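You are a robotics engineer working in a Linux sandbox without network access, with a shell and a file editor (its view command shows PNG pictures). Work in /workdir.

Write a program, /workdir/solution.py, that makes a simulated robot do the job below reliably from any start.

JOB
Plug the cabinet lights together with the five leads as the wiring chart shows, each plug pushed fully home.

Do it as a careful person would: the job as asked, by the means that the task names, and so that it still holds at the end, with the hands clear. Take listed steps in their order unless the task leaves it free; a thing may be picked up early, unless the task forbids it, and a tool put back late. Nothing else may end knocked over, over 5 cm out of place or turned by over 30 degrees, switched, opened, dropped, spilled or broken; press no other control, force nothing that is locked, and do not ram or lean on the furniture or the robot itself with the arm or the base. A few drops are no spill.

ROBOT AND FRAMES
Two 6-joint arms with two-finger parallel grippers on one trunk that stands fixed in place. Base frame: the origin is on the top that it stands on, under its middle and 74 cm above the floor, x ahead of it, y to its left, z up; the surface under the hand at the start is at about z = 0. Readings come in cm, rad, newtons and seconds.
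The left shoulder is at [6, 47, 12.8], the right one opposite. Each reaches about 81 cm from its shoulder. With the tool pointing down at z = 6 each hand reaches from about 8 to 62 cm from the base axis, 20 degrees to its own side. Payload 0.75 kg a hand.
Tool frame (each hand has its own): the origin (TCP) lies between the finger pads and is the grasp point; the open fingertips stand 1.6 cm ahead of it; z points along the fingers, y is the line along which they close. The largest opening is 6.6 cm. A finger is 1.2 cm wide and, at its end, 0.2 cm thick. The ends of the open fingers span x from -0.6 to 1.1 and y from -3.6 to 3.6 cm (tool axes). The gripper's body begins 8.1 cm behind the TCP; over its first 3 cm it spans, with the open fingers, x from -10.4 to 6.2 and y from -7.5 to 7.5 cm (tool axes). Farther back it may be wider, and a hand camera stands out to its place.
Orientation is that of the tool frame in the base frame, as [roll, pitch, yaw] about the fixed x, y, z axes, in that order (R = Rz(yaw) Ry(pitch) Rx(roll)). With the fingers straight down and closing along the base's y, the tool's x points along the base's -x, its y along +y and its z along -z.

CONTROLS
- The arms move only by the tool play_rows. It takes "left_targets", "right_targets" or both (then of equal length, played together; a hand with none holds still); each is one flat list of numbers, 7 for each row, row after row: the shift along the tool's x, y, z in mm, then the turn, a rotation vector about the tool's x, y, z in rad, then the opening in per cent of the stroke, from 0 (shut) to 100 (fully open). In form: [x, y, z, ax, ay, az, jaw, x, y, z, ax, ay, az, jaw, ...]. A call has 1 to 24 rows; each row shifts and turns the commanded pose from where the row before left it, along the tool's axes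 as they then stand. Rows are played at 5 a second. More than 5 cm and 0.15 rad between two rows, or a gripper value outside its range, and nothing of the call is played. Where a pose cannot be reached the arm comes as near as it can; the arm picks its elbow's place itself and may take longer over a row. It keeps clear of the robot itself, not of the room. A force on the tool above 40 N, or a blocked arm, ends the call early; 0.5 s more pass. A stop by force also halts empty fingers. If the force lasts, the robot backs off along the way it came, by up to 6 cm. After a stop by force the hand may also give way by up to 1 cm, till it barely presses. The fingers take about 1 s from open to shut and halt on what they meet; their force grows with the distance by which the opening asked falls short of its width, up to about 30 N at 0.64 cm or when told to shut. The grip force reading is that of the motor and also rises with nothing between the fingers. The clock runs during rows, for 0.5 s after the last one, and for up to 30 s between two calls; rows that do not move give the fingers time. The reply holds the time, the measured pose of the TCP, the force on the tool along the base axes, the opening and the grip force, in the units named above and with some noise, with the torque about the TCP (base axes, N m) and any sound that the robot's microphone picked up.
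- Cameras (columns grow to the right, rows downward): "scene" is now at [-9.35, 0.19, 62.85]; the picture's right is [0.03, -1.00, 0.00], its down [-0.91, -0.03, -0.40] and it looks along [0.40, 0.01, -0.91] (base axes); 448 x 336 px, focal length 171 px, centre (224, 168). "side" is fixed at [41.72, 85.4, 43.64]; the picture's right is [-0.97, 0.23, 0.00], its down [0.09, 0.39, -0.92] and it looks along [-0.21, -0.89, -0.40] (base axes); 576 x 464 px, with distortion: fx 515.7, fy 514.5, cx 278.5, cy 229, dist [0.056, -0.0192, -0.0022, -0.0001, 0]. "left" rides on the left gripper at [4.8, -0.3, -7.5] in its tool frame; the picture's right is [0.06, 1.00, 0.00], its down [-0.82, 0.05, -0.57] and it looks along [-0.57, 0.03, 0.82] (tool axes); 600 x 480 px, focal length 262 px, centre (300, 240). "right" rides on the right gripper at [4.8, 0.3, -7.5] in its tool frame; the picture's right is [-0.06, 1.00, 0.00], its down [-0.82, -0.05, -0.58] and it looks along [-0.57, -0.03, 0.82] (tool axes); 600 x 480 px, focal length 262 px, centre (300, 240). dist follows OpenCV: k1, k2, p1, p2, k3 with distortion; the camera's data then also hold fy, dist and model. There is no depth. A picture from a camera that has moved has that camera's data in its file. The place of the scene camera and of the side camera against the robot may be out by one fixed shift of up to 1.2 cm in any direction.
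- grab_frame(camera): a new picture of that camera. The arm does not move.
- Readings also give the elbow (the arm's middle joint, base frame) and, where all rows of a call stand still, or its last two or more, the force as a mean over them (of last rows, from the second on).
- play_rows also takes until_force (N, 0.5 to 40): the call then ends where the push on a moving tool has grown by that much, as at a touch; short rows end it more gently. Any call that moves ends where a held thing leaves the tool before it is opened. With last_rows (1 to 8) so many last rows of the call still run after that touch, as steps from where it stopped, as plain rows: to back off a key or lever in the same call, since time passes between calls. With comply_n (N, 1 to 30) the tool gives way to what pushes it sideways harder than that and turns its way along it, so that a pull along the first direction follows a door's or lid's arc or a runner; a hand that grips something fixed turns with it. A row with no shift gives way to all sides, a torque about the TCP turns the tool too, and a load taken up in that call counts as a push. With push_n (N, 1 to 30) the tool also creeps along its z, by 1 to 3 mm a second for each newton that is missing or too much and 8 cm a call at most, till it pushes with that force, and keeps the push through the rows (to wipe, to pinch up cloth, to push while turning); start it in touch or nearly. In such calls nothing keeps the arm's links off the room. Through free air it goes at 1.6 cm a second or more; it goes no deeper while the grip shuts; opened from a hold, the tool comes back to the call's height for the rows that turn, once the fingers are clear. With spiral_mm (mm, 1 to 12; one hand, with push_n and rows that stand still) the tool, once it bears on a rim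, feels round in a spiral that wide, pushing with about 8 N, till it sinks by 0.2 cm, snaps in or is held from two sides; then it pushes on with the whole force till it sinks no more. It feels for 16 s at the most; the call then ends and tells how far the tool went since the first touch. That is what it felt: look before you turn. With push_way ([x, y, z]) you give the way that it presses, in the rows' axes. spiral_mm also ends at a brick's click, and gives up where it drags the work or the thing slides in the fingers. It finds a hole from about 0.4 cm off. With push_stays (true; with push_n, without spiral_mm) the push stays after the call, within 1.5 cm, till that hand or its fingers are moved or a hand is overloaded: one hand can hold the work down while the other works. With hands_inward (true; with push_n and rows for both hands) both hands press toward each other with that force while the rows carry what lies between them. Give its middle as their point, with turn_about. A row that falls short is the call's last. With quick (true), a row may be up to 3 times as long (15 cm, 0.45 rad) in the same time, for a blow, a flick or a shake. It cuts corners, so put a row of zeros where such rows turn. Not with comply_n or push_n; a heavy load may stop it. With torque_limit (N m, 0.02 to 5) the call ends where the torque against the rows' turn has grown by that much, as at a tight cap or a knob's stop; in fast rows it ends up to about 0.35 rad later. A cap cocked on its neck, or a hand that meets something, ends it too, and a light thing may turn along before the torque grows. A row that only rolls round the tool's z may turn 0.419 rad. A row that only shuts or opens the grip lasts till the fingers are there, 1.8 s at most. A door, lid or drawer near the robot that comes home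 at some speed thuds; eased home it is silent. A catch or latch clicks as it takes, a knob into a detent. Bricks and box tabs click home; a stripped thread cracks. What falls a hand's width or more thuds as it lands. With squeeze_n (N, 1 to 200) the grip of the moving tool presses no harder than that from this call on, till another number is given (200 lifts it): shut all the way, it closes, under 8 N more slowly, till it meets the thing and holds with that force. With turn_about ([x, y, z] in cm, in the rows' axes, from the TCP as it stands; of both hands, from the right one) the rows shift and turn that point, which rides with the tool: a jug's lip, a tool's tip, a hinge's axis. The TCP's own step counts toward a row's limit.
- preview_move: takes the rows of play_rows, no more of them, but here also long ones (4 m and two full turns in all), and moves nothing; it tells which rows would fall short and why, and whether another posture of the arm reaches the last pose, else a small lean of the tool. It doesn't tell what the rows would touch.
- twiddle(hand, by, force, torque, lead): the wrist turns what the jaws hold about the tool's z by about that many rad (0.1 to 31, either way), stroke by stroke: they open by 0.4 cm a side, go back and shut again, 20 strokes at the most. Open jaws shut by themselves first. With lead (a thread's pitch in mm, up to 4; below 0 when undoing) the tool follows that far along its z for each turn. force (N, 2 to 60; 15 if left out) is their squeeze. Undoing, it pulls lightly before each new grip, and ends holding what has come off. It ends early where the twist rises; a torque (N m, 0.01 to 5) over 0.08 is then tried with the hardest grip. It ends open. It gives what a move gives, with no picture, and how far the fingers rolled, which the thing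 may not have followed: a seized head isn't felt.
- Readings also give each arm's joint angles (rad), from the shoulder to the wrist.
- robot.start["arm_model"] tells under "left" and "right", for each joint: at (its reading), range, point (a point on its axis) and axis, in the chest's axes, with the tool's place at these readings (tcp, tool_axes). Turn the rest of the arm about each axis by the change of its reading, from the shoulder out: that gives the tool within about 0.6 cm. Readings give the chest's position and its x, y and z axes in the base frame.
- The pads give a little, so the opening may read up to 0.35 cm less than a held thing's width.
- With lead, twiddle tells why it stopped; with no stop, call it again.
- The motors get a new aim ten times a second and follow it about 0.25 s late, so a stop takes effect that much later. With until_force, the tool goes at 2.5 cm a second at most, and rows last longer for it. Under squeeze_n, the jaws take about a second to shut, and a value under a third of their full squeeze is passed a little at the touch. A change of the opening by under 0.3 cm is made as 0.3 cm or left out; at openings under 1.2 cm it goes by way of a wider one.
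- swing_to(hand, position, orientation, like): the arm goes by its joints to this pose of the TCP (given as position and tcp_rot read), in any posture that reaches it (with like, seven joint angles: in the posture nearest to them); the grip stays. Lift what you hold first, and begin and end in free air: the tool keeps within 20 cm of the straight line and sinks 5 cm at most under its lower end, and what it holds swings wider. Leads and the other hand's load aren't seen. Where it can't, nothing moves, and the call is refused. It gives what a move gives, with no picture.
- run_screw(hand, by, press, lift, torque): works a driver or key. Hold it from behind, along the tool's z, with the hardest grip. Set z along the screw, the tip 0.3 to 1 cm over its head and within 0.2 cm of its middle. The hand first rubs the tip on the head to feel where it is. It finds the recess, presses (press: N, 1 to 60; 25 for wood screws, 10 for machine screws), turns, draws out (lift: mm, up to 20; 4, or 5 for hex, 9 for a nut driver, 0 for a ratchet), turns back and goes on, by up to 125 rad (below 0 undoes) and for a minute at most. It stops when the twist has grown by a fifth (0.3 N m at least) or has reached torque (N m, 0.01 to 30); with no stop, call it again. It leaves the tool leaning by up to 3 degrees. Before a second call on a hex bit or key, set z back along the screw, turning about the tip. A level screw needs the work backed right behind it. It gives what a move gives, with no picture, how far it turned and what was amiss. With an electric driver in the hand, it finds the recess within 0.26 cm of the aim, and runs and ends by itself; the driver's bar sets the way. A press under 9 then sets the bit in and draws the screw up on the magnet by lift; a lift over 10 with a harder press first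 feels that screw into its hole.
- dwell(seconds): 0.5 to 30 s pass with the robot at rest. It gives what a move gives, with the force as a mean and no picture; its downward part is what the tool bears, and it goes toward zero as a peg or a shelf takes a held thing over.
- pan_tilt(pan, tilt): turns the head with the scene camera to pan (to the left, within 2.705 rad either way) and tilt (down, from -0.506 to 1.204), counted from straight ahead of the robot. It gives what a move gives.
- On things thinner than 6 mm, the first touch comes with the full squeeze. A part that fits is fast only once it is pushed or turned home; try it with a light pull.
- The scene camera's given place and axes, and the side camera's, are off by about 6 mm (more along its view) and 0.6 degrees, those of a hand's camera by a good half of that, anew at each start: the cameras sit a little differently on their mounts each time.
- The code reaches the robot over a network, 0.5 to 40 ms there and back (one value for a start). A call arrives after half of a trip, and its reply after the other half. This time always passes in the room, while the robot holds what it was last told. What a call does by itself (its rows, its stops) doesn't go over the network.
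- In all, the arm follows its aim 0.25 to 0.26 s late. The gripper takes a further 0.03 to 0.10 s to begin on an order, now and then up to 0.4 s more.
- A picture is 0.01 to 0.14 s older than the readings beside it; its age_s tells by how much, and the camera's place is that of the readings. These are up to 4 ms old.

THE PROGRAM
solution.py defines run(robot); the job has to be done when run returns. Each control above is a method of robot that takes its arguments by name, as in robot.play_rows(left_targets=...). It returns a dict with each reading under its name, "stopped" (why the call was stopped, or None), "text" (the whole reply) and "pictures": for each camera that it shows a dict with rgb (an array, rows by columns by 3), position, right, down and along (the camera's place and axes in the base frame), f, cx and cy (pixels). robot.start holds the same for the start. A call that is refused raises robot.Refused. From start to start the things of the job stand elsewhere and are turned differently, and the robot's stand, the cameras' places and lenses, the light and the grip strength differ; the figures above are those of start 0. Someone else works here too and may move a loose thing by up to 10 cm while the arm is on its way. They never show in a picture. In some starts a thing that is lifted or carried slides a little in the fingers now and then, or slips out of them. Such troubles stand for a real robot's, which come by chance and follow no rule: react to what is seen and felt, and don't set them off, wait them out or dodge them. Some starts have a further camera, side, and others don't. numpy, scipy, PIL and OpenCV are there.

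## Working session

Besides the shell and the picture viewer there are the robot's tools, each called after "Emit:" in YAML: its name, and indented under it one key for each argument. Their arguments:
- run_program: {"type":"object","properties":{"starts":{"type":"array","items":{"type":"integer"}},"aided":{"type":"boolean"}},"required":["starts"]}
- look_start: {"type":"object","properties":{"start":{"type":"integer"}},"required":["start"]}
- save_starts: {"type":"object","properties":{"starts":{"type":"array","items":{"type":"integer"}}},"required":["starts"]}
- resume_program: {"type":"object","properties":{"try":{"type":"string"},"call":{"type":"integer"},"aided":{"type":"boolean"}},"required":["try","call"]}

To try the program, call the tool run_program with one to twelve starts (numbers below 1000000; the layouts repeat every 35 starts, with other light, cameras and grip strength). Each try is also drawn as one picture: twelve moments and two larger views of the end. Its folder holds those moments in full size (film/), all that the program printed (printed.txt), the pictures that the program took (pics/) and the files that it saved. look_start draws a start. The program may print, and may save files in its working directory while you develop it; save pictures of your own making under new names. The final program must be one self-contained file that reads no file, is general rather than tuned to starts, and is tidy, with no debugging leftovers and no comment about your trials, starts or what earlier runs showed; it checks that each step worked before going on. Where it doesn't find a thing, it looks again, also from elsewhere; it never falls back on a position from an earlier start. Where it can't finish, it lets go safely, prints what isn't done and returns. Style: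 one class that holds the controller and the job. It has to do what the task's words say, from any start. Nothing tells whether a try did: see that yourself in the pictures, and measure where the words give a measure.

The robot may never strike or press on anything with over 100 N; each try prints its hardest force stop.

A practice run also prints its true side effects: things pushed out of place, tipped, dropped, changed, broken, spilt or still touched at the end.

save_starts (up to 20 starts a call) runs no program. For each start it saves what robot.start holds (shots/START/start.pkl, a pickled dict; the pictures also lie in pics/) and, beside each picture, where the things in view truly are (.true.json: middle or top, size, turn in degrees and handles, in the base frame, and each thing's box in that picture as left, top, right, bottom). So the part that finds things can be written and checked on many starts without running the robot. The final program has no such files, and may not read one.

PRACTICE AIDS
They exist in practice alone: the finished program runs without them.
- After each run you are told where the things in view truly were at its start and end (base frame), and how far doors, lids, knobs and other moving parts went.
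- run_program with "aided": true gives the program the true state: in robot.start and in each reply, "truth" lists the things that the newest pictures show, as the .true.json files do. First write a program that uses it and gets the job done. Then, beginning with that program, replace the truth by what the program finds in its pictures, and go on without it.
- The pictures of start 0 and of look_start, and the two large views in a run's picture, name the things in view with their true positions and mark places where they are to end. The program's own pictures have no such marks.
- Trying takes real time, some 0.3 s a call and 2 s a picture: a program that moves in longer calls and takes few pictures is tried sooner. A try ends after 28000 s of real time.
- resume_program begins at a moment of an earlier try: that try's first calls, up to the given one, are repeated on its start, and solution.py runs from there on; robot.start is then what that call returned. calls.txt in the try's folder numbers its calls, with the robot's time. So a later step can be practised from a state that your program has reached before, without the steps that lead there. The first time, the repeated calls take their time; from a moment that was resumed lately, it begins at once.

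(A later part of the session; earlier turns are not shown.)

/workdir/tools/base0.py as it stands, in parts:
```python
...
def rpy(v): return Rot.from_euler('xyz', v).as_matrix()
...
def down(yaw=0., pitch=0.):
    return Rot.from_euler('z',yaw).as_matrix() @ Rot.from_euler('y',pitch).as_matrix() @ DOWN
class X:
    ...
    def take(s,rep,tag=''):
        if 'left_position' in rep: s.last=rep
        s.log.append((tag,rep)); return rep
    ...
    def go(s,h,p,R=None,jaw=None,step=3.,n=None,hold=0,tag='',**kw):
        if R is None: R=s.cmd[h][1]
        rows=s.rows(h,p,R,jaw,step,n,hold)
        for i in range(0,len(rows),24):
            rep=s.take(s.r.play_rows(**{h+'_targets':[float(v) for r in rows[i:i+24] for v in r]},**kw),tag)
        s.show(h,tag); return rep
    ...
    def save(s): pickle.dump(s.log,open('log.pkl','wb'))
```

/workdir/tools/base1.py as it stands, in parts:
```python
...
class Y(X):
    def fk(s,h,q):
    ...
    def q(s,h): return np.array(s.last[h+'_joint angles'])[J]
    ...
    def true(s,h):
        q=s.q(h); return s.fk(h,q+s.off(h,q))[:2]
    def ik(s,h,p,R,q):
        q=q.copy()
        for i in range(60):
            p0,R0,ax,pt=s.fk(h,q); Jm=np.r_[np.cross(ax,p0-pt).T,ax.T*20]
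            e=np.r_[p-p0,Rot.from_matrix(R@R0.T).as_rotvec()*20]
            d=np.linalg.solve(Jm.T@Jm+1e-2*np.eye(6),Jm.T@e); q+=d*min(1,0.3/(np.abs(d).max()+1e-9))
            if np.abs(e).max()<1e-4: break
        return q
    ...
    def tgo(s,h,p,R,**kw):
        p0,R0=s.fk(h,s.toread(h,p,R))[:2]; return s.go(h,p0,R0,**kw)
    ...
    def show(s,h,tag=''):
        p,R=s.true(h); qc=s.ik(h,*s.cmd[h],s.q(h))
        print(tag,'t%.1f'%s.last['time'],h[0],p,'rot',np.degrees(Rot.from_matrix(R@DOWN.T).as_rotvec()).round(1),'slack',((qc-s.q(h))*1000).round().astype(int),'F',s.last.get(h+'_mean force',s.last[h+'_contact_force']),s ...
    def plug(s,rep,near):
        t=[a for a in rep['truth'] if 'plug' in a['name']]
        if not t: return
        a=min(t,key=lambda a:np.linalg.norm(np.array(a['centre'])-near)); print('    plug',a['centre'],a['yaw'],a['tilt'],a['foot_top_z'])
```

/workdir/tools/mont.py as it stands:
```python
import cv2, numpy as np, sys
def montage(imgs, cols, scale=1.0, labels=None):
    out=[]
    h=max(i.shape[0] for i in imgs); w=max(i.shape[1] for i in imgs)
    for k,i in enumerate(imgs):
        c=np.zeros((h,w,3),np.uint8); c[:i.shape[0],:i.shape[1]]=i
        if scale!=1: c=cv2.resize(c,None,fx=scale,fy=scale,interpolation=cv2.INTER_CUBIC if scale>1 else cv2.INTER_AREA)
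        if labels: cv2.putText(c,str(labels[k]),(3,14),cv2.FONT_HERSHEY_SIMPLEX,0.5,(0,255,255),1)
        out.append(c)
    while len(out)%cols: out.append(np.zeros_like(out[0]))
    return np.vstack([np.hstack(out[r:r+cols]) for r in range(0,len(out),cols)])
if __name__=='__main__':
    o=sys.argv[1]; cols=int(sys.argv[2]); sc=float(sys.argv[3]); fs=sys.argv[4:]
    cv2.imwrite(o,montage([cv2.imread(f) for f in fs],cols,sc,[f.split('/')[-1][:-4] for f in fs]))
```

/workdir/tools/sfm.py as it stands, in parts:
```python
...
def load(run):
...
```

```bash
cd /workdir; d=$(ls -d runs/* | tail -1); cat $d/printed.txt; tail -1 $d/calls.txt; python3 tools/mont.py tmp/a.png 3 1 $(ls $d/pics/0*_right.png | tail -n +2)
```

```text
 t2.6 l [19.4  38.85 24.31] rot [2.1 1.7 0.3] slack [ 12   1   1 -10   6  11] F [0.9, -2.4, 2.1] [0.02, -0.06, 0.09] w 6.61 0.0  
 t5.5 r [ 29.66 -20.02   5.85] rot [  0.1   0.1 -93.3] slack [-5 -7  4 -1  5  8] F [3.6, 5.4, -1.6] [0.02, 0.03, 0.03] w 3.0 0.0  
 t6.3 r [ 29.86 -19.92   3.63] rot [  1.3   0.1 -93.8] slack [-3 13  6  0  1  0] F [0.2, 1.1, 2.0] [-0.06, -0.03, -0.05] w 3.0 0.0  
fine t7.2 r [ 29.63 -20.37   2.94] rot [  0.2   0.1 -94. ] slack [-3 16  1 -1  7  1] F [1.0, 0.1, 2.2] [-0.03, 0.02, 0.02] w 3.0 0.1  
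fine t8.2 r [ 29.7  -20.52   2.83] rot [ -0.6  -0.3 -93.8] slack [-2 12 -9 -2  3  4] F [-2.7, -3.2, 0.6] [-0.01, 0.07, -0.04] w 3.0 0.1  
    plug [29.7, -20.3, 0.6] -94.0 90 [0.0, 1.2]
fine t9.2 r [ 29.62 -20.18   1.83] rot [  0.2   0.6 -94.6] slack [ 6 14  6 -4  1  2] F [1.3, 0.6, 1.8] [-0.08, 0.02, 0.01] w 3.0 0.1  
fine t10.1 r [ 29.66 -20.41   1.76] rot [ -0.2  -0.1 -93.8] slack [  6  14 -10  -6   1   0] F [-3.1, -3.8, 0.7] [0.07, -0.04, -0.07] w 3.0 0.1  
fine t11.1 r [ 29.7  -20.09   1.76] rot [  0.1   0.5 -94.2] slack [ 6 10 -5 -2 -1  6] F [-3.2, -3.5, -0.6] [0.02, -0.04, 0.07] w 3.0 0.1  
    plug [29.7, -20.3, 0.6] 110.0 90 [0.0, 1.2]
 t13.0 r [ 29.72 -19.96   1.76] rot [  0.4   0.6 -94.3] slack [ 4 10 -5 -2  4  3] F [-1.1, -2.34, 0.66] [-0.02, 0.02, 0.02] w 1.09 29.8  
    plug [30.4, -20.2, 0.6] -176.0 90 [0.0, 1.2]
 t14.0 r [ 29.29 -20.54   6.35] rot [ -1.   -0.  -93.8] slack [ -3  -7 -15  -1   7   1] F [-0.9, -0.7, -2.8] [0.06, 0.0, -0.03] w 1.09 30.0  
    plug [30.0, -21.0, 5.2] 69.0 91 [4.6, 5.9]
 t17.0 r [ 28.1  -10.34   7.22] rot [-0.1 -0.1 -0.9] slack [  5  10  -7   2  -3 -11] F [-3.1, -5.9, -0.1] [-0.01, -0.04, -0.06] w 1.09 30.1  
    plug [28.9, -10.7, 6.0] -166.0 91 [5.4, 6.6]
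 t17.8 r [ 29.4  -10.04   5.11] rot [ 0.5 -0.5 -0.1] slack [-3 15 -6  2  3 -6] F [-2.2, -2.0, 0.9] [-0.04, -0.01, -0.05] w 1.09 30.0  
fine t18.8 r [ 30.41 -10.18   4.35] rot [-0.2  0.3 -0.1] slack [ -3  11 -11   5   3  -5] F [-3.8, -5.0, 0.4] [0.04, -0.04, -0.07] w 1.09 30.0  
fine t19.8 r [ 30.61 -10.16   4.51] rot [-0.4 -0.1  0.2] slack [ -3 -12  -7  -2  -1  -4] F [0.6, 0.1, -2.7] [0.05, 0.01, -0.06] w 1.09 30.4  
fine t20.8 r [ 30.48 -10.     4.6 ] rot [ 0.2  0.2 -0.2] slack [ -3 -14  11   3  -4   1] F [3.6, 5.2, -1.2] [-0.01, -0.06, 0.12] w 1.09 29.8  
    plug [31.3, -10.3, 3.3] -142.0 91 [2.7, 4.0]
    plug [31.3, -10.3, 3.3] -142.0 91 [2.7, 4.0]
22 20.9 s grab_frame
```

View /workdir/tmp/a.png

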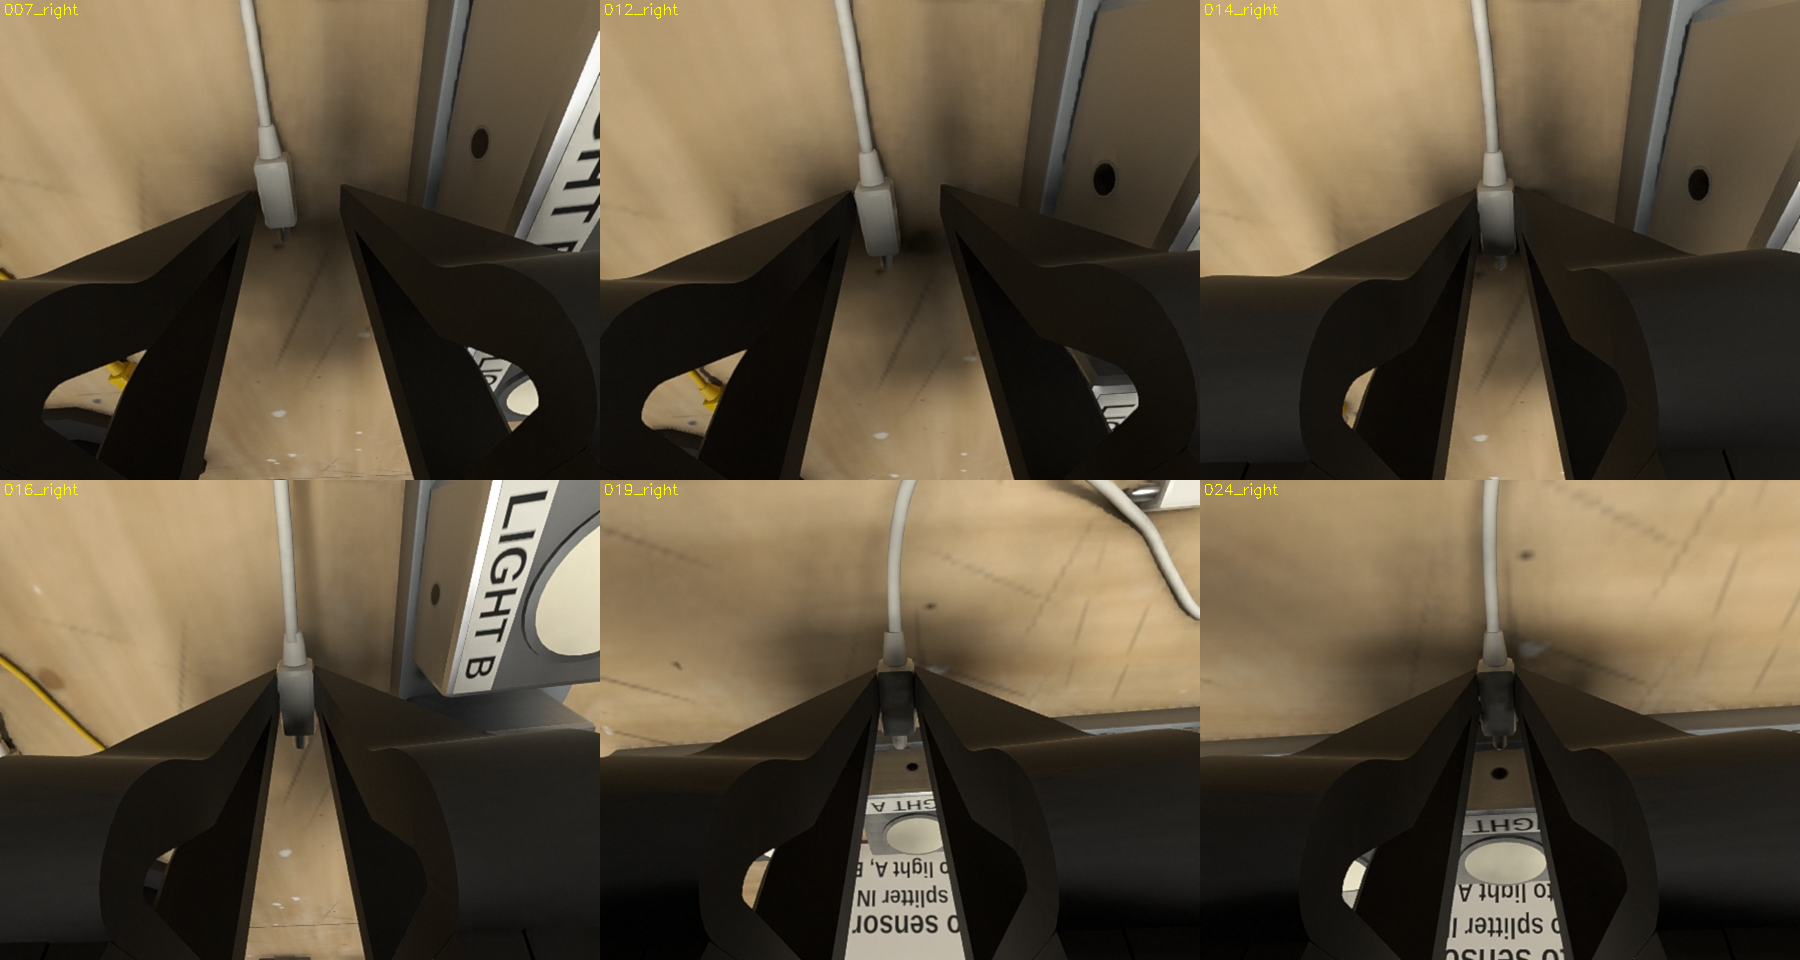

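```bash
cd /workdir; sed -i "s/,s.last.get('sound',''))/,[l for l in s.last['text'].split('\\\\n') if not l.startswith(('left','right','chest','head','time'))])/" tools/base1.py; cat tools/base0.py tools/base1.py > solution.py; python3 - <<'E' >> solution.py
import pickle
print('MODEL=',pickle.load(open('shots/0/start.pkl','rb'))['arm_model'])
r=[r for t,r in pickle.load(open('runs/007_start0/log.pkl','rb')) if 'time' in r][-1]
print('LAST=',{k:v for k,v in r.items() if k not in('pictures','truth')})
E
cat >> solution.py <<'E'
def run(robot):
    print(robot.start.keys())
    robot.start.update(LAST)
    x=Y(robot); x.model=MODEL
    h='right'; x.jaw[h]=0
    x.cmd[h]=x.fk(h,x.q(h)+np.array([-3,-14,11,3,-4,1])*1e-3)[:2]
    def pic(cam=h):
        rep=robot.grab_frame(camera=cam); x.take(rep,'pic'); x.plug(rep,x.true(h)[0])
    x.tgo(h,[29.5,-9.95,4.75],down(0))
    for k in range(16):
        x.go(h,x.cmd[h][0]+[0.3 if k else 1.2,0,0],hold=2); pic()
        if abs(x.last['right_mean force'][0])>32: break
    x.save()
E
```

```text
(no output)
```

Emit:
resume_program:
  try: "007_start0"
  call: 22
  aided: true

```text
start 0: the program ran to its end; ended at 41 s after 33 calls; force stops 0; side effects: ul c lead q is still touched; picture: runs/008_start0/film.png
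truly, at the start (base frame, cm): red lead middle [17.3, 19.4, 0.3]; red plug middle [12.0, 31.3, 0.6], turned -55.0 degrees; red plug middle [22.7, 7.4, 0.6], turned -80.0 degrees; yellow lead middle [15.0, -19.7, 0.3]; yellow plug middle [13.0, -6.8, 0.6], turned -70.0 degrees; yellow plug middle [17.5, -32.5, 0.6], turned -75.0 degrees; white lead middle [16.2, -7.6, 0.3]; white plug middle [18.5, 12.2, 0.6], turned -93.0 degrees; white plug middle [9.6, -26.2, 0.6], turned -118.0 degrees; white lead middle [24.1, 21.1, 0.2]; white plug middle [24.4, 41.1, 0.6], turned -88.0 degrees; white plug middle [23.8, 1.0, 0.6], turned -89.0 degrees; white lead middle [30.2, -0.2, 0.2]; white plug middle [30.6, 19.9, 0.6], turned -88.0 degrees; white plug middle [29.7, -20.3, 0.6], turned -94.0 degrees; wiring chart middle [58.2, -3.7, 13.3], turned -96.0 degrees
truly, at the end (base frame, cm): red lead middle [17.3, 19.4, 0.3]; red plug middle [12.0, 31.3, 0.6], turned -55.0 degrees; red plug middle [22.7, 7.4, 0.6], turned -80.0 degrees; yellow lead middle [15.0, -19.7, 0.3]; yellow plug middle [13.0, -6.8, 0.6], turned -70.0 degrees; yellow plug middle [17.5, -32.5, 0.6], turned -75.0 degrees; white lead middle [16.2, -7.6, 0.3]; white plug middle [18.5, 12.2, 0.6], turned -93.0 degrees; white plug middle [9.6, -26.2, 0.6], turned -118.0 degrees; white lead middle [24.1, 21.1, 0.2]; white plug middle [24.4, 41.1, 0.6], turned -88.0 degrees; white plug middle [23.8, 1.0, 0.6], turned -56.0 degrees; white lead middle [27.6, 2.1, 0.9]; white plug middle [31.1, 20.6, 0.6], turned -15.0 degrees; white plug middle [32.7, -9.2, 3.2], turned 14.0 degrees; wiring chart middle [58.2, -3.7, 13.3], turned -96.0 degrees
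   plug [31.9, -10.2, 3.7] -153.0 91 [3.1, 4.4]
 t26.4 r [31.39 -9.9   5.01] rot [ 0.1 -0.  -0. ] slack [-4  6 -1  1 -6 -7] F [-3.98, -5.13, 0.07] [0.04, -0.02, -0.06] w 1.09 29.4  []
    plug [32.2, -10.2, 3.7] -153.0 91 [3.1, 4.4]
 t27.6 r [31.65 -9.92  4.92] rot [-0.   0.1  0.1] slack [-5  4 -1  1 -7 -5] F [-3.88, -5.39, -0.05] [0.02, -0.03, -0.06] w 1.09 29.6  []
    plug [32.5, -10.2, 3.7] -154.0 91 [3.1, 4.3]
 t28.7 r [31.89 -9.89  4.88] rot [0.  0.1 0. ] slack [-6  4 -3  1 -5 -8] F [-4.06, -4.94, -0.21] [0.02, -0.02, -0.03] w 1.09 29.5  []
    plug [32.7, -10.2, 3.6] -156.0 91 [3.0, 4.3]
 t29.9 r [31.9  -9.83  4.85] rot [-0.1  0.4  0.3] slack [-11   4  -4  -2  -9  -7] F [-5.97, -5.97, -0.04] [0.01, -0.03, -0.06] w 1.09 30.2  []
    plug [32.7, -10.1, 3.6] -154.0 90 [3.0, 4.2]
 t31.1 r [31.9  -9.73  4.83] rot [-0.1  0.6  0.4] slack [-16   5  -7  -5 -10  -9] F [-7.38, -6.4, 0.37] [0.01, -0.07, -0.05] w 1.09 29.7  []
    plug [32.7, -10.1, 3.6] -140.0 90 [3.0, 4.2]
 t32.3 r [31.89 -9.62  4.83] rot [-0.   0.8  0.7] slack [-22   8 -11  -9 -10  -7] F [-8.58, -6.75, 0.91] [-0.03, -0.04, -0.07] w 1.09 30.4  []
    plug [32.7, -10.0, 3.6] -92.0 90 [3.0, 4.2]
 t33.5 r [31.88 -9.57  4.75] rot [-0.2  1.1  0.9] slack [-27   7 -13 -11 -13 -10] F [-10.33, -7.37, 0.6] [-0.05, -0.03, -0.09] w 1.09 30.0  []
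    plug [32.7, -9.9, 3.5] -6.0 90 [2.9, 4.1]
 t34.7 r [31.89 -9.45  4.71] rot [-0.2  1.3  1.2] slack [-32   7 -15 -13 -14  -8] F [-11.84, -8.0, 0.99] [-0.01, -0.04, -0.11] w 1.09 29.8  []
    plug [32.7, -9.8, 3.5] 3.0 90 [2.8, 4.1]
 t35.9 r [31.89 -9.32  4.67] rot [-0.3  1.6  1.5] slack [-37   6 -14 -17 -19  -7] F [-13.93, -8.6, 1.42] [-0.03, -0.05, -0.08] w 1.09 29.5  []
    plug [32.7, -9.7, 3.4] 12.0 89 [2.8, 4.0]
 t37.1 r [31.88 -9.25  4.6 ] rot [-0.6  2.   1.7] slack [-43   4 -14 -20 -24  -8] F [-15.43, -9.61, 1.31] [-0.07, 0.01, -0.09] w 1.09 30.2  []
    plug [32.7, -9.6, 3.4] 14.0 89 [2.7, 4.0]
 t38.3 r [31.9  -9.14  4.6 ] rot [-0.5  2.1  1.9] slack [-48   7 -19 -22 -22  -9] F [-16.66, -9.99, 1.67] [-0.06, 0.02, -0.13] w 1.09 30.1  []
    plug [32.7, -9.5, 3.3] 13.0 89 [2.7, 4.0]
 t39.5 r [31.92 -9.02  4.58] rot [-0.6  2.4  2.3] slack [-53   5 -17 -24 -28  -7] F [-18.43, -10.96, 1.99] [-0.04, 0.01, -0.11] w 1.09 30.6  []
    plug [32.7, -9.4, 3.3] 15.0 88 [2.6, 3.9]
 t40.7 r [31.88 -8.88  4.5 ] rot [-0.7  2.8  2.3] slack [-58   4 -18 -30 -31 -10] F [-20.29, -11.21, 2.29] [-0.03, -0.03, -0.17] w 1.09 29.7  []
    plug [32.7, -9.2, 3.2] 14.0 88 [2.5, 3.9]
```

```bash
cd /workdir; d=$(ls -d runs/* | tail -1); cat > tools/crop.py <<'E'
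import sys; sys.path.insert(0,'tools')
from mont import *
o=sys.argv[1]; cols=int(sys.argv[2]); sc=float(sys.argv[3]); x0,x1,y0,y1=map(int,sys.argv[4].split(',')); g=float(sys.argv[5]); fs=sys.argv[6:]
lut=(255*(np.arange(256)/255)**g).astype(np.uint8)
cv2.imwrite(o,montage([lut[cv2.imread(f)[y0:y1,x0:x1]] for f in fs],cols,sc,[f.split('/')[-1][:-4] for f in fs]))
E
python3 tools/crop.py tmp/a.png 8 2.5 255,345,140,350 0.6 $(ls $d/pics/0*_right.png | tail -n 16)
```

```text
(no output)
```

View /workdir/tmp/a.png

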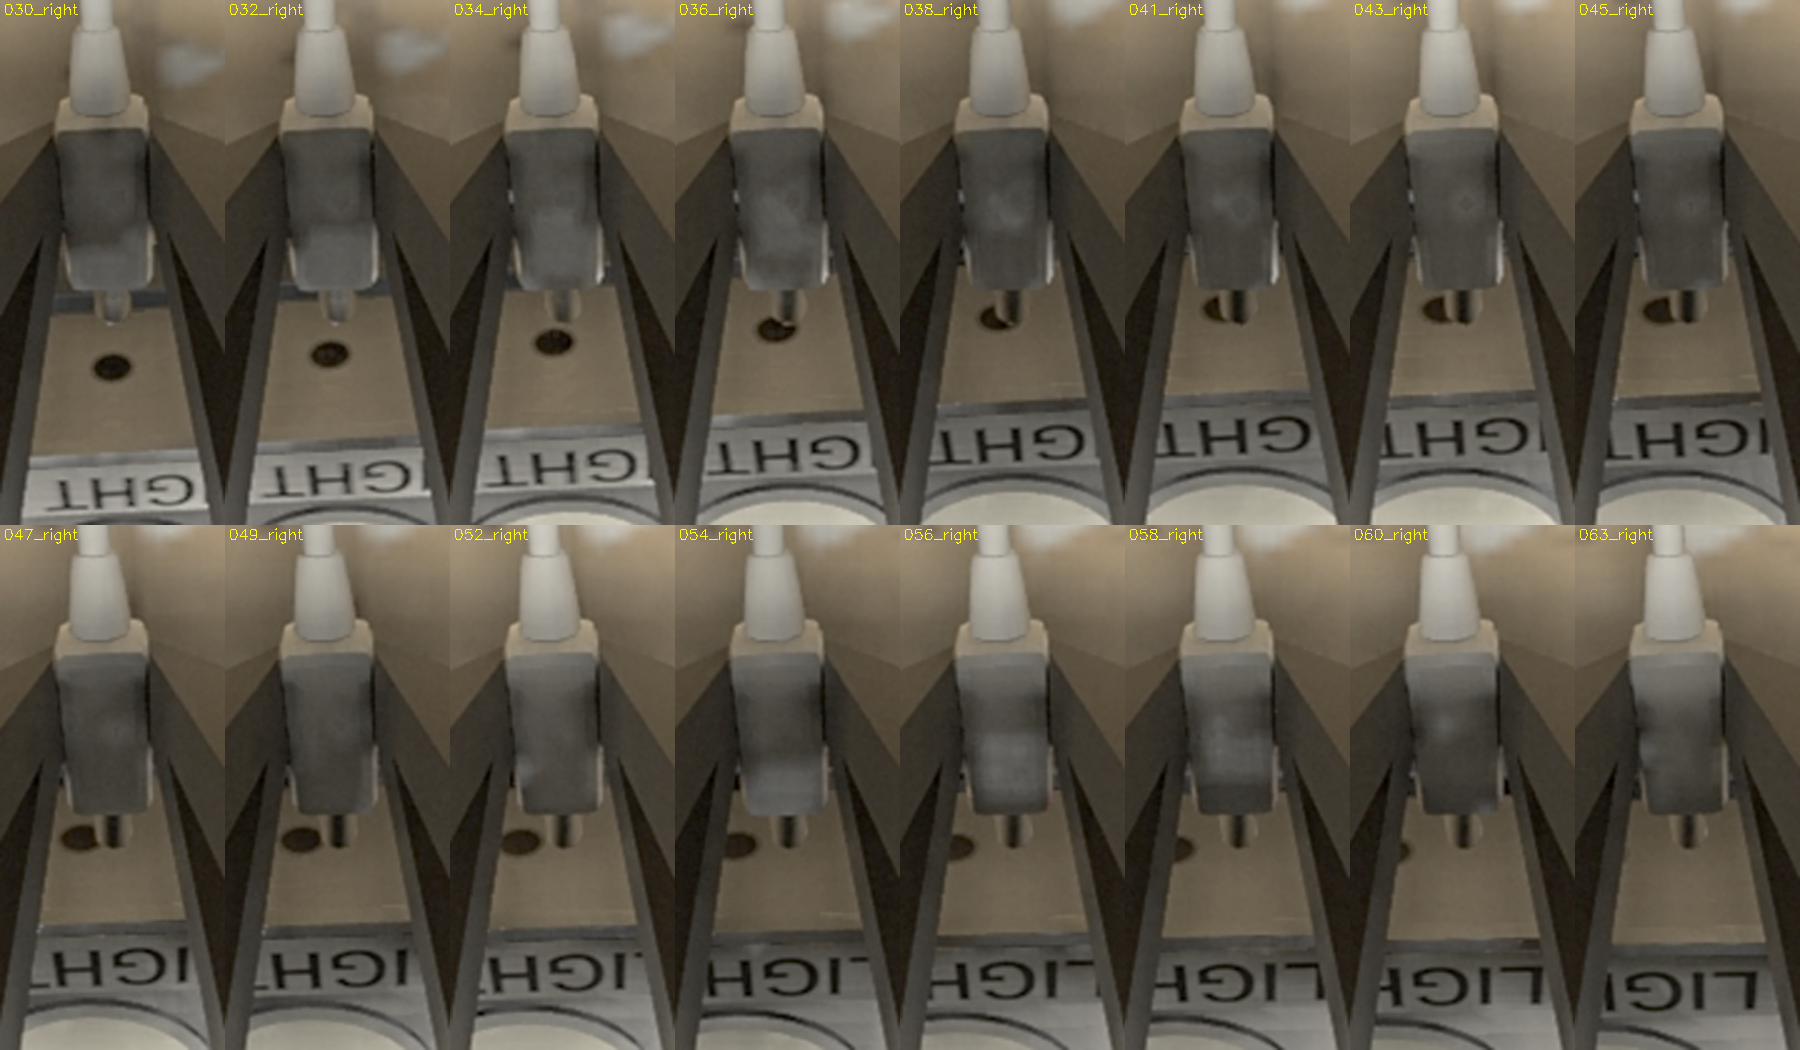

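```bash
cd /workdir; cat > tools/fit2.py <<'E'
exec(open('tools/base0.py').read()); exec(open('tools/base1.py').read())
x=Y.__new__(Y); x.model=pickle.load(open('shots/0/start.pkl','rb'))['arm_model']; h='right'
L=[r for t,r in pickle.load(open('runs/006_start0/log.pkl','rb')) if 'cmd' in r]
S=[];T=[];Q=[]
for r in L:
    q=np.array(r[h+'_joint angles'])[J]; q=x.ik(h,np.array(r[h+'_position']),rpy(r[h+'_tcp_rot']),q)
    qc=x.ik(h,*r['cmd'],q); p,R,ax,pt=x.fk(h,q)
    tau=np.cross(ax,(p-pt)/100)@r[h+'_contact_force']+ax@r[h+'_wrist_torque']
    S.append(qc-q);T.append(tau);Q.append(q)
S=np.array(S);T=np.array(T);Q=np.array(Q)
for j in range(6):
    c=np.polyfit(S[:,j],T[:,j],1); dq=np.diff(Q[:,j]); s=S[1:,j]*1000
    print(j,'k',c,'res',np.std(T[:,j]-np.polyval(c,S[:,j])).round(2),'slack+',np.mean(s[dq>.001]).round(1),np.std(s[dq>.001]).round(1),'slack-',np.mean(s[dq<-.001]).round(1),np.std(s[dq<-.001]).round(1),'range',s.min().round(1),s.max().round(1))
L=[r for t,r in pickle.load(open('runs/008_start0/log.pkl','rb')) if 'time' in r]
for r in L[2::3]:
    q=np.array(r[h+'_joint angles'])[J]; p,R,ax,pt=x.fk(h,q)
    print(np.cross(ax,(p-pt)/100)@r[h+'_mean force']+ax@r[h+'_wrist_torque'], q)
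E
python3 tools/fit2.py 2>&1 | tail -20; grep -v plug runs/008_start0/printed.txt | sed -n '4~3p' | cut -c1-130
```

```text
0 k [-38.16   0.01] res 0.24 slack+ 3.2 2.1 slack- -4.8 1.3 range -6.5 5.5
1 k [-10.71   0.07] res 0.53 slack+ 6.3 2.3 slack- -13.3 5.3 range -17.4 9.4
2 k [-186.8     0.59] res 0.52 slack+ 9.4 4.0 slack- -3.2 4.4 range -9.8 15.5
3 k [0.06 0.02] res 0.14 slack+ 2.7 0.5 slack- 4.0 0.5 range 1.8 4.7
4 k [171.75   0.64] res 0.74 slack+ -3.0 1.2 slack- -4.9 1.8 range -8.0 0.3
5 k [-12.29   0.04] res 0.02 slack+ 6.5 2.8 slack- 0.7 2.8 range -2.6 9.5
[0.06 0.43 2.   0.18 1.2  0.07] [ 1.    0.42  1.6  -0.07  1.1   1.02]
[-0.03  0.52  2.16  0.09  1.29  0.06] [ 0.98  0.43  1.58 -0.07  1.11  1.  ]
[1.01 0.55 2.93 0.47 1.83 0.05] [ 0.98  0.45  1.56 -0.06  1.12  0.98]
[2.22 0.63 4.02 1.01 2.62 0.11] [ 0.98  0.46  1.54 -0.05  1.13  0.97]
[3.54 0.77 5.3  1.58 3.56 0.13] [ 0.98  0.48  1.52 -0.04  1.15  0.95]
 t24.0 r [30.78 -9.92  4.98] rot [ 0.   0.1 -0. ] slack [-4  5 -1  0 -7 -6] F [-3.78, -5.01, 0.06] [0.06, 0.01, -0.07] w 1.09 30.1
 t27.6 r [31.65 -9.92  4.92] rot [-0.   0.1  0.1] slack [-5  4 -1  1 -7 -5] F [-3.88, -5.39, -0.05] [0.02, -0.03, -0.06] w 1.09 29
 t31.1 r [31.9  -9.73  4.83] rot [-0.1  0.6  0.4] slack [-16   5  -7  -5 -10  -9] F [-7.38, -6.4, 0.37] [0.01, -0.07, -0.05] w 1.0
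 t34.7 r [31.89 -9.45  4.71] rot [-0.2  1.3  1.2] slack [-32   7 -15 -13 -14  -8] F [-11.84, -8.0, 0.99] [-0.01, -0.04, -0.11] w 1
 t38.3 r [31.9  -9.14  4.6 ] rot [-0.5  2.1  1.9] slack [-48   7 -19 -22 -22  -9] F [-16.66, -9.99, 1.67] [-0.06, 0.02, -0.13] w 1
```

```bash
cd /workdir; cat tools/base0.py tools/base1.py > solution.py; cat >> solution.py <<'E'
def run(robot):
    x=Y(robot); x.model=robot.start['arm_model']; x.show=lambda *a:None
    rng=np.random.default_rng(0)
    x.log.append(('start',{k:v for k,v in robot.start.items() if k!='pictures'}))
    for h,sg in (('right',-1),('left',1)):
      o='left' if h=='right' else 'right'
      x.go(o,[20,-sg*38,24],down(0))
      for y in (3,24):
        p=np.array([28.,sg*y,9]); R=down(0)
        x.take(robot.swing_to(hand=h,position=list(p),orientation=list(Rot.from_matrix(R).as_euler('xyz'))),'swing'); x.cmd[h]=(p,R)
        qc=x.ik(h,p,R,x.q(h)); q0=qc.copy()
        x.log[-1][1].update(h=h,qc=qc.copy())
        for sgn in (1,-1,1,-1):
            for k in range(5):
                qc=qc+sgn*np.array([-1,1,-1,1,1,1])*(0.02 if k==0 else 0.005)
                x.go(h,*x.fk(h,qc)[:2],n=1,hold=1,tag='s'); x.log[-1][1].update(h=h,qc=qc.copy())
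      x.go(h,[20,sg*38,24],down(0))
    x.save()
E
```

```text
(no output)
```

Emit:
run_program:
  starts: [0,1,2]

```text
start 0: the program ran to its end; ended at 90 s after 88 calls; force stops 0; side effects: none; picture: runs/009_start0/film.png
truly, at the start (base frame, cm): red lead middle [17.3, 19.4, 0.3]; red plug middle [12.0, 31.3, 0.6], turned -55.0 degrees; red plug middle [22.7, 7.4, 0.6], turned -80.0 degrees; yellow lead middle [15.0, -19.7, 0.3]; yellow plug middle [13.0, -6.8, 0.6], turned -70.0 degrees; yellow plug middle [17.5, -32.5, 0.6], turned -75.0 degrees; white lead middle [16.2, -7.6, 0.3]; white plug middle [18.5, 12.2, 0.6], turned -93.0 degrees; white plug middle [9.6, -26.2, 0.6], turned -118.0 degrees; white lead middle [24.1, 21.1, 0.2]; white plug middle [24.4, 41.1, 0.6], turned -88.0 degrees; white plug middle [23.8, 1.0, 0.6], turned -89.0 degrees; white lead middle [30.2, -0.2, 0.2]; white plug middle [30.6, 19.9, 0.6], turned -88.0 degrees; white plug middle [29.7, -20.3, 0.6], turned -94.0 degrees; wiring chart middle [58.2, -3.7, 13.3], turned -96.0 degrees
truly, at the end (base frame, cm): red lead middle [17.3, 19.4, 0.3]; red plug middle [12.0, 31.3, 0.6], turned -55.0 degrees; red plug middle [22.7, 7.4, 0.6], turned -80.0 degrees; yellow lead middle [15.0, -19.7, 0.3]; yellow plug middle [13.0, -6.8, 0.6], turned -70.0 degrees; yellow plug middle [17.5, -32.5, 0.6], turned -75.0 degrees; white lead middle [16.2, -7.6, 0.3]; white plug middle [18.5, 12.2, 0.6], turned -93.0 degrees; white plug middle [9.6, -26.2, 0.6], turned -118.0 degrees; white lead middle [24.1, 21.1, 0.2]; white plug middle [24.4, 41.1, 0.6], turned -88.0 degrees; white plug middle [23.8, 1.0, 0.6], turned -89.0 degrees; white lead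 middle [30.2, -0.2, 0.2]; white plug middle [30.6, 19.9, 0.6], turned -88.0 degrees; white plug middle [29.7, -20.3, 0.6], turned -94.0 degrees; thirty-two amp breaker middle [20.5, -74.7, 3.9], turned -90.0 degrees

start 1: the program ran to its end; ended at 89 s after 88 calls; force stops 0; side effects: none; picture: runs/009_start1/film.png
truly, at the start (base frame, cm): red lead middle [14.1, 17.0, 0.3]; red plug middle [15.3, 30.1, 0.6], turned -84.0 degrees; red plug middle [13.0, 4.0, 0.6], turned -92.0 degrees; yellow lead middle [21.9, -22.1, 0.5]; yellow plug middle [17.6, -9.8, 0.9], turned -26.0 degrees; yellow plug middle [25.9, -34.6, 0.6], turned -130.0 degrees; white lead middle [18.2, -10.1, 0.2]; white plug middle [22.2, 9.6, 0.6], turned -95.0 degrees; white plug middle [14.1, -29.7, 0.6], turned -102.0 degrees; white lead middle [25.7, 23.2, 0.2]; white plug middle [23.4, 43.1, 0.6], turned -81.0 degrees; white plug middle [27.9, 3.2, 0.6], turned -88.0 degrees; white lead middle [29.7, 0.9, 0.2]; white plug middle [30.0, 21.0, 0.6], turned -88.0 degrees; white plug middle [29.4, -19.2, 0.6], turned -93.0 degrees; wiring chart middle [59.6, 4.6, 13.3], turned -84.0 degrees
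truly, at the end (base frame, cm): red lead middle [14.1, 17.0, 0.3]; red plug middle [15.3, 30.1, 0.6], turned -84.0 degrees; red plug middle [13.0, 4.0, 0.6], turned -92.0 degrees; yellow lead middle [21.9, -22.1, 0.5]; yellow plug middle [17.6, -9.8, 0.9], turned -26.0 degrees; yellow plug middle [25.9, -34.6, 0.6], turned -130.0 degrees; white lead middle [18.2, -10.1, 0.2]; white plug middle [22.2, 9.6, 0.6], turned -95.0 degrees; white plug middle [14.1, -29.7, 0.6], turned -102.0 degrees; white lead middle [25.7, 23.2, 0.2]; white plug middle [23.4, 43.1, 0.6], turned -81.0 degrees; white plug middle [27.9, 3.2, 0.6], turned -88.0 degrees; white lead middle [29.7, 0.9, 0.2]; white plug middle [30.0, 21.0, 0.6], turned -88.0 degrees; white plug middle [29.4, -19.2, 0.6], turned -93.0 degrees; thirty-two amp breaker middle [20.5, -74.7, 3.9], turned -90.0 degrees

start 2: the program ran to its end; ended at 87 s after 88 calls; force stops 0; side effects: none; picture: runs/009_start2/film.png
truly, at the start (base frame, cm): red lead middle [22.6, 28.9, 0.3]; red plug middle [23.3, 42.0, 0.6], turned -82.0 degrees; red plug middle [21.9, 15.9, 0.6], turned -90.0 degrees; yellow lead middle [14.6, -7.4, 0.4]; yellow plug middle [8.5, 4.1, 0.6], turned -56.0 degrees; yellow plug middle [19.1, -19.7, 0.6], turned 150.0 degrees; white lead middle [11.1, -6.6, 0.2]; white plug middle [15.6, 13.0, 0.6], turned -90.0 degrees; white plug middle [5.7, -25.9, 0.6], turned -104.0 degrees; white lead middle [27.9, 18.9, 0.2]; white plug middle [27.8, 39.0, 0.6], turned -87.0 degrees; white plug middle [28.1, -1.2, 0.6], turned -94.0 degrees; white lead middle [30.1, 5.6, 0.2]; white plug middle [30.7, 25.7, 0.6], turned -89.0 degrees; white plug middle [29.4, -14.4,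 0.6], turned -95.0 degrees; wiring chart middle [61.0, 8.9, 13.3], turned -88.0 degrees
truly, at the end (base frame, cm): red lead middle [22.6, 28.9, 0.3]; red plug middle [23.3, 42.0, 0.6], turned -82.0 degrees; red plug middle [21.9, 15.9, 0.6], turned -90.0 degrees; yellow lead middle [14.6, -7.4, 0.4]; yellow plug middle [8.5, 4.1, 0.6], turned -56.0 degrees; yellow plug middle [19.1, -19.7, 0.6], turned 150.0 degrees; white lead middle [11.1, -6.6, 0.2]; white plug middle [15.6, 13.0, 0.6], turned -90.0 degrees; white plug middle [5.7, -25.9, 0.6], turned -104.0 degrees; white lead middle [27.9, 18.9, 0.2]; white plug middle [27.8, 39.0, 0.6], turned -87.0 degrees; white plug middle [28.1, -1.2, 0.6], turned -94.0 degrees; white lead middle [30.1, 5.6, 0.2]; white plug middle [30.7, 25.7, 0.6], turned -89.0 degrees; white plug middle [29.4, -14.4, 0.6], turned -95.0 degrees; thirty-two amp breaker middle [20.5, -69.7, 3.9], turned -90.0 degrees
```

```bash
cd /workdir; cat > tools/fit3.py <<'E'
import pickle,sys,numpy as np
np.set_printoptions(precision=1, suppress=True, linewidth=200)
J=[0,1,3,4,5,6]
for d in sys.argv[1:]:
    L=[(t,r) for t,r in pickle.load(open(d+'/log.pkl','rb')) if 'qc' in r]
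    for b in range(0,len(L),21):
        B=L[b:b+21]; h=B[0][1]['h']
        s=np.array([r['qc']-np.array(r[h+'_joint angles'])[J] for t,r in B])*1000*[-1,1,-1,1,1,1]
        up=s[[3,4,5,13,14,15]]; dn=s[[8,9,10,18,19,20]]
        print(d[-6:],h[0],'swing',s[0],'mid',(up.mean(0)+dn.mean(0))/2,'half',(up.mean(0)-dn.mean(0))/2,'sd',(up.std(0)+dn.std(0))/2)
print(s.T)
print(B[0][1]['text'][-400:])
E
python3 tools/fit3.py $(ls -d runs/* | tail -3)
```

```text
start0 r swing [-0.1 -6.4  2.9  2.7 -1.6  8.1] mid [ -0.9 -21.2   8.7  -0.5   0.1   0.6] half [ 4.5 12.6  5.4  2.2  1.2  6.2] sd [0.9 2.1 3.3 1.6 3.7 1.2]
start0 r swing [  4.4 -22.3  -1.9  -2.4  -3.4  -6.5] mid [ -0.3 -10.9   9.9  -0.5   0.9  -0.1] half [4.9 9.1 7.5 2.8 1.2 3.4] sd [1.5 1.5 1.7 1.2 2.7 2.4]
start0 l swing [-2.2 -6.7 18.5  2.8  0.   6. ] mid [ -0.3 -21.3   9.3   0.1   0.6   0.7] half [ 6.6 13.4  6.7  1.9 -0.1  4. ] sd [1.9 1.6 2.2 1.9 2.7 2.9]
start0 l swing [  4.4 -24.7  -0.3  -4.2  -3.6   0.3] mid [ -1.4 -12.3   8.7  -1.2   0.5  -0.2] half [6.9 9.7 8.  3.4 2.2 3.3] sd [2.  1.8 1.8 2.2 2.4 1.9]
start1 r swing [-0.1 -4.5  5.7 -1.3  0.1  6.1] mid [  0.  -21.5  10.7  -0.4   0.    0.3] half [ 4.7 13.2  8.5  3.4  1.4  5.3] sd [1.4 2.2 3.  1.4 3.3 1.8]
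start1 r swing [  4.5 -20.4  -0.2   0.6  -3.8  -8.6] mid [ -0.3 -11.7   8.3  -0.   -2.3  -1.2] half [4.3 8.8 8.2 1.6 0.6 4.6] sd [1.7 1.7 1.7 2.1 2.9 2. ]
start1 l swing [-3.9 -7.7 18.7 -2.2 -2.8 10.1] mid [  0.6 -22.7   6.4   1.   -1.9  -0.5] half [ 6.3 13.7  8.9  2.8  2.4  5.4] sd [1.3 2.3 3.3 2.1 2.7 1.5]
start1 l swing [  7.6 -22.5  -2.    3.7  -5.4 -10.6] mid [ -0.3 -12.7  10.    1.    0.6  -0.5] half [5.6 8.4 7.8 2.3 2.  5.3] sd [1.8 1.9 2.7 1.9 3.4 3.5]
start2 r swing [ -5.9 -32.7   4.5  -2.3   0.1   7.9] mid [  0.1 -21.3   9.4   0.2   0.4   0.7] half [ 5.3 13.7  6.5  2.3  1.3  4.3] sd [1.4 1.9 2.8 2.  3.2 1.9]
start2 r swing [  4.8 -24.6  -4.2  -1.4  -5.5  -5.9] mid [  0.8 -11.3  10.5   0.3   1.2  -1.2] half [5.  8.4 6.2 2.3 1.9 5.5] sd [2.5 1.6 2.2 2.3 2.  4.3]
start2 l swing [-2.  -4.7 23.5  0.7  2.2  8.1] mid [ -0.1 -21.2   8.8   0.2  -1.2   0.1] half [ 5.6 12.7  8.5  2.   1.2  6. ] sd [1.1 2.5 3.5 2.6 3.2 1.7]
start2 l swing [  4.6 -20.6  -2.1  -1.4  -5.3  -8.6] mid [  0.1 -12.9   8.5   0.6  -0.9  -0.8] half [4.7 8.8 8.9 0.5 2.2 6.3] sd [2.3 1.1 1.1 2.8 1.5 2.7]
[[  4.6   4.6   8.6   6.6   5.6   0.6  -2.4  -5.4  -3.4  -4.4  -1.4   8.6   4.6   7.6   4.6   3.6  -7.4  -3.4  -8.4  -3.4  -6.4]
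 [-20.6  -4.6   0.4  -4.6  -3.6  -5.6 -19.6 -19.6 -19.6 -22.6 -20.6  -0.6  -6.6  -2.6  -4.6  -3.6 -21.6 -19.6 -22.6 -22.6 -22.6]
 [ -2.1  17.9  20.9  17.9  16.9  15.9   1.9   0.9   0.9  -2.1  -0.1  19.9  13.9  18.9  15.9  18.9  -1.1   2.9  -1.1  -0.1  -0.1]
 [ -1.4   1.6   2.6   4.6   4.6  -3.4   1.6  -1.4   1.6  -1.4   2.6   3.6   1.6   4.6  -2.4  -1.4  -3.4  -0.4  -3.4   0.6   0.6]
 [ -5.3   2.7   7.7   0.7   1.7   0.7   0.7  -2.3  -0.3  -5.3  -3.3   4.7  -4.3   2.7  -1.3   3.7  -2.3  -0.3  -3.3  -3.3  -3.3]
 [ -8.6   0.4   4.4   3.4   5.4   8.4  -6.6  -5.6  -5.6  -8.6 -10.6   4.4   2.4   0.4   5.4  10.4  -2.6  -4.6  -3.6  -7.6  -6.6]]
23.69]
right_tcp_rot: [-3.13, -0.012, 3.14]
right_contact_force: [-0.4, 0.3, -0.9]
right_wrist_torque: [0.03, -0.02, -0.06]
right_width: 6.59
right_grasp_force: 0.0
right_joint angles: [0.578, -0.637, 0.0, 2.101, -0.002, 1.695, 0.576]
right_elbow: [-4.92, -54.11, 40.51]
chest position: [-0.0, -0.0, 12.8]
chest axes: [[1.0, 0.0, 0.0], [0.0, 1.0, 0.0], [0.0, 0.0, 1.0]]
head pan, tilt: [0.094, 1.173]
```

```bash
cd /workdir; cat tools/base0.py tools/base1.py > tools/res7.py; python3 - <<'E' >> tools/res7.py
import pickle
print('MODEL=',pickle.load(open('shots/0/start.pkl','rb'))['arm_model'])
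E
cat >> tools/res7.py <<'E'
K=np.array([79,170,183,61,160,12.])
def setup(robot):
    x=Y(robot) if 'left_position' in robot.start else None
    if x is None:
        robot.start.update(robot.dwell(seconds=0.5)); x=Y(robot)
    x.model=MODEL; x.jaw['right']=0
    return x
E
cat tools/res7.py > solution.py; cat >> solution.py <<'E'
def run(robot):
    x=setup(robot); h='right'
    x.cmd[h]=x.fk(h,x.q(h)+np.array([-3,-14,11,3,-4,1])*1e-3)[:2]
    def pic(cam=h):
        rep=robot.grab_frame(camera=cam); x.take(rep,'pic'); x.plug(rep,x.true(h)[0])
    x.tgo(h,[29.5,-10.15,4.5],down(0))
    for k in range(5):
        x.go(h,x.cmd[h][0]+[0.3 if k else 1.2,0,0],hold=2)
    pic()
    for k in range(14):
        p,R,ax,pt=x.fk(h,x.q(h)); qc=x.ik(h,*x.cmd[h],x.q(h))
        tip=p+R@[-3,0,1.2]
        qc+=np.cross(ax,(tip-pt)/100)@[2.,0,0]/K
        c,Rc=x.fk(h,qc)[:2]
        dx=0 if k==0 else p[0]-px
        px=p[0]
        x.go(h,c+[dx,0,0],Rc,hold=2); pic()
        if abs(x.last['right_mean force'][0])>32: break
    x.save()
E
```

```text
(no output)
```

Emit:
resume_program:
  try: "007_start0"
  call: 22
  aided: true

```text
start 0: the program ran to its end; ended at 44 s after 35 calls; force stops 0; side effects: ul c lead q is still touched; picture: runs/010_start0/film.png
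truly, at the start (base frame, cm): red lead middle [17.3, 19.4, 0.3]; red plug middle [12.0, 31.3, 0.6], turned -55.0 degrees; red plug middle [22.7, 7.4, 0.6], turned -80.0 degrees; yellow lead middle [15.0, -19.7, 0.3]; yellow plug middle [13.0, -6.8, 0.6], turned -70.0 degrees; yellow plug middle [17.5, -32.5, 0.6], turned -75.0 degrees; white lead middle [16.2, -7.6, 0.3]; white plug middle [18.5, 12.2, 0.6], turned -93.0 degrees; white plug middle [9.6, -26.2, 0.6], turned -118.0 degrees; white lead middle [24.1, 21.1, 0.2]; white plug middle [24.4, 41.1, 0.6], turned -88.0 degrees; white plug middle [23.8, 1.0, 0.6], turned -89.0 degrees; white lead middle [30.2, -0.2, 0.2]; white plug middle [30.6, 19.9, 0.6], turned -88.0 degrees; white plug middle [29.7, -20.3, 0.6], turned -94.0 degrees; wiring chart middle [58.2, -3.7, 13.3], turned -96.0 degrees
truly, at the end (base frame, cm): red lead middle [17.3, 19.4, 0.3]; red plug middle [12.0, 31.3, 0.6], turned -55.0 degrees; red plug middle [22.7, 7.4, 0.6], turned -80.0 degrees; yellow lead middle [15.0, -19.7, 0.3]; yellow plug middle [13.0, -6.8, 0.6], turned -70.0 degrees; yellow plug middle [17.5, -32.5, 0.6], turned -75.0 degrees; white lead middle [16.2, -7.6, 0.3]; white plug middle [18.5, 12.2, 0.6], turned -93.0 degrees; white plug middle [9.6, -26.2, 0.6], turned -118.0 degrees; white lead middle [24.1, 21.1, 0.2]; white plug middle [24.4, 41.1, 0.6], turned -88.0 degrees; white plug middle [23.8, 1.0, 0.6], turned -161.0 degrees; white lead middle [27.9, 2.0, 1.0]; white plug middle [31.2, 20.7, 0.6], turned -18.0 degrees; white plug middle [33.7, -10.5, 3.5], turned 0.0 degrees; wiring chart middle [58.2, -3.7, 13.3], turned -96.0 degrees
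lack [-32   6 -10 -14  -8  -4] F [-9.14, -5.07, 0.16] [-0.01, -0.01, -0.01] w 1.09 29.7  []
    plug [33.0, -10.5, 3.5] -15.0 88 [2.8, 4.1]
 t32.1 r [ 32.23 -10.14   4.78] rot [ 0.3 -0.   0.3] slack [-40   6 -13 -21  -9   1] F [-10.97, -4.77, -1.28] [0.02, 0.03, -0.04] w 1.09 29.4  []
    plug [33.1, -10.5, 3.5] -17.0 88 [2.8, 4.1]
 t33.3 r [ 32.3  -10.19   4.78] rot [ 0.3 -0.   0.3] slack [-49   7 -17 -26 -10   2] F [-11.2, -3.12, -1.3] [-0.08, 0.18, -0.03] w 1.09 30.3  []
    plug [33.2, -10.5, 3.5] -19.0 88 [2.8, 4.1]
 t34.5 r [ 32.41 -10.19   4.76] rot [0.2 0.1 0.2] slack [-57   3 -16 -31 -15   1] F [-13.92, -3.61, -0.28] [-0.04, 0.2, -0.03] w 1.09 29.8  []
    plug [33.2, -10.5, 3.5] -13.0 88 [2.8, 4.2]
 t35.7 r [ 32.41 -10.19   4.76] rot [0.2 0.1 0.2] slack [-68   5 -21 -36 -15  -1] F [-15.73, -3.49, -0.22] [-0.12, 0.34, 0.0] w 1.09 30.1  []
    plug [33.3, -10.5, 3.5] -14.0 88 [2.8, 4.1]
 t36.9 r [ 32.81 -10.18   4.77] rot [ 0.5 -0.2 -0. ] slack [-71   1 -19 -41 -12   2] F [-16.57, -2.55, -3.77] [0.02, 0.14, 0.08] w 1.09 30.5  ['heard: snap']
    plug [33.7, -10.5, 3.5] -21.0 88 [2.8, 4.1]
 t38.1 r [ 32.82 -10.24   4.77] rot [-0.1  0.2  0.2] slack [-86   2 -24 -45 -25  -1] F [-22.19, -5.47, -0.34] [-0.02, 0.03, 0.03] w 1.09 30.3  []
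    plug [33.7, -10.5, 3.5] -5.0 88 [2.8, 4.2]
 t39.3 r [ 32.82 -10.24   4.77] rot [-0.1  0.2  0.2] slack [-95   2 -26 -50 -26  -1] F [-24.9, -6.67, -0.61] [0.02, 0.06, -0.01] w 1.09 29.7  []
    plug [33.7, -10.5, 3.5] -5.0 88 [2.8, 4.2]
 t40.5 r [ 32.84 -10.21   4.78] rot [-0.1  0.2  0.2] slack [-105    1  -27  -56  -28   -1] F [-27.23, -7.27, -0.46] [0.07, 0.1, 0.03] w 1.09 30.1  []
    plug [33.7, -10.5, 3.5] -3.0 88 [2.8, 4.2]
 t41.7 r [ 32.82 -10.25   4.77] rot [-0.1  0.3  0.2] slack [-114    0  -29  -61  -32   -1] F [-28.32, -6.22, -0.62] [0.09, 0.17, 0.03] w 1.09 30.3  []
    plug [33.7, -10.5, 3.5] -2.0 88 [2.8, 4.2]
 t42.9 r [ 32.82 -10.25   4.77] rot [-0.1  0.3  0.2] slack [-123   -1  -31  -66  -33   -1] F [-30.58, -6.03, -1.01] [-0.05, 0.04, 0.05] w 1.09 30.4  []
    plug [33.7, -10.5, 3.5] -2.0 88 [2.8, 4.2]
 t44.4 r [ 32.82 -10.17   4.7 ] rot [-0.2  0.4  0.2] slack [-134   -5  -29  -71  -37   -1] F [-32.41, -6.32, -1.39] [0.01, 0.06, -0.03] w 1.09 29.7 stopped in row 3 (right hand): the arm was blocked; the commanded pose is now the measured one ['stops so far: 1', 'stopped in row 3 (right hand): the arm was blocked; the commanded pose is now the measured one']
    plug [33.7, -10.5, 3.5] 0.0 88 [2.8, 4.1]
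```

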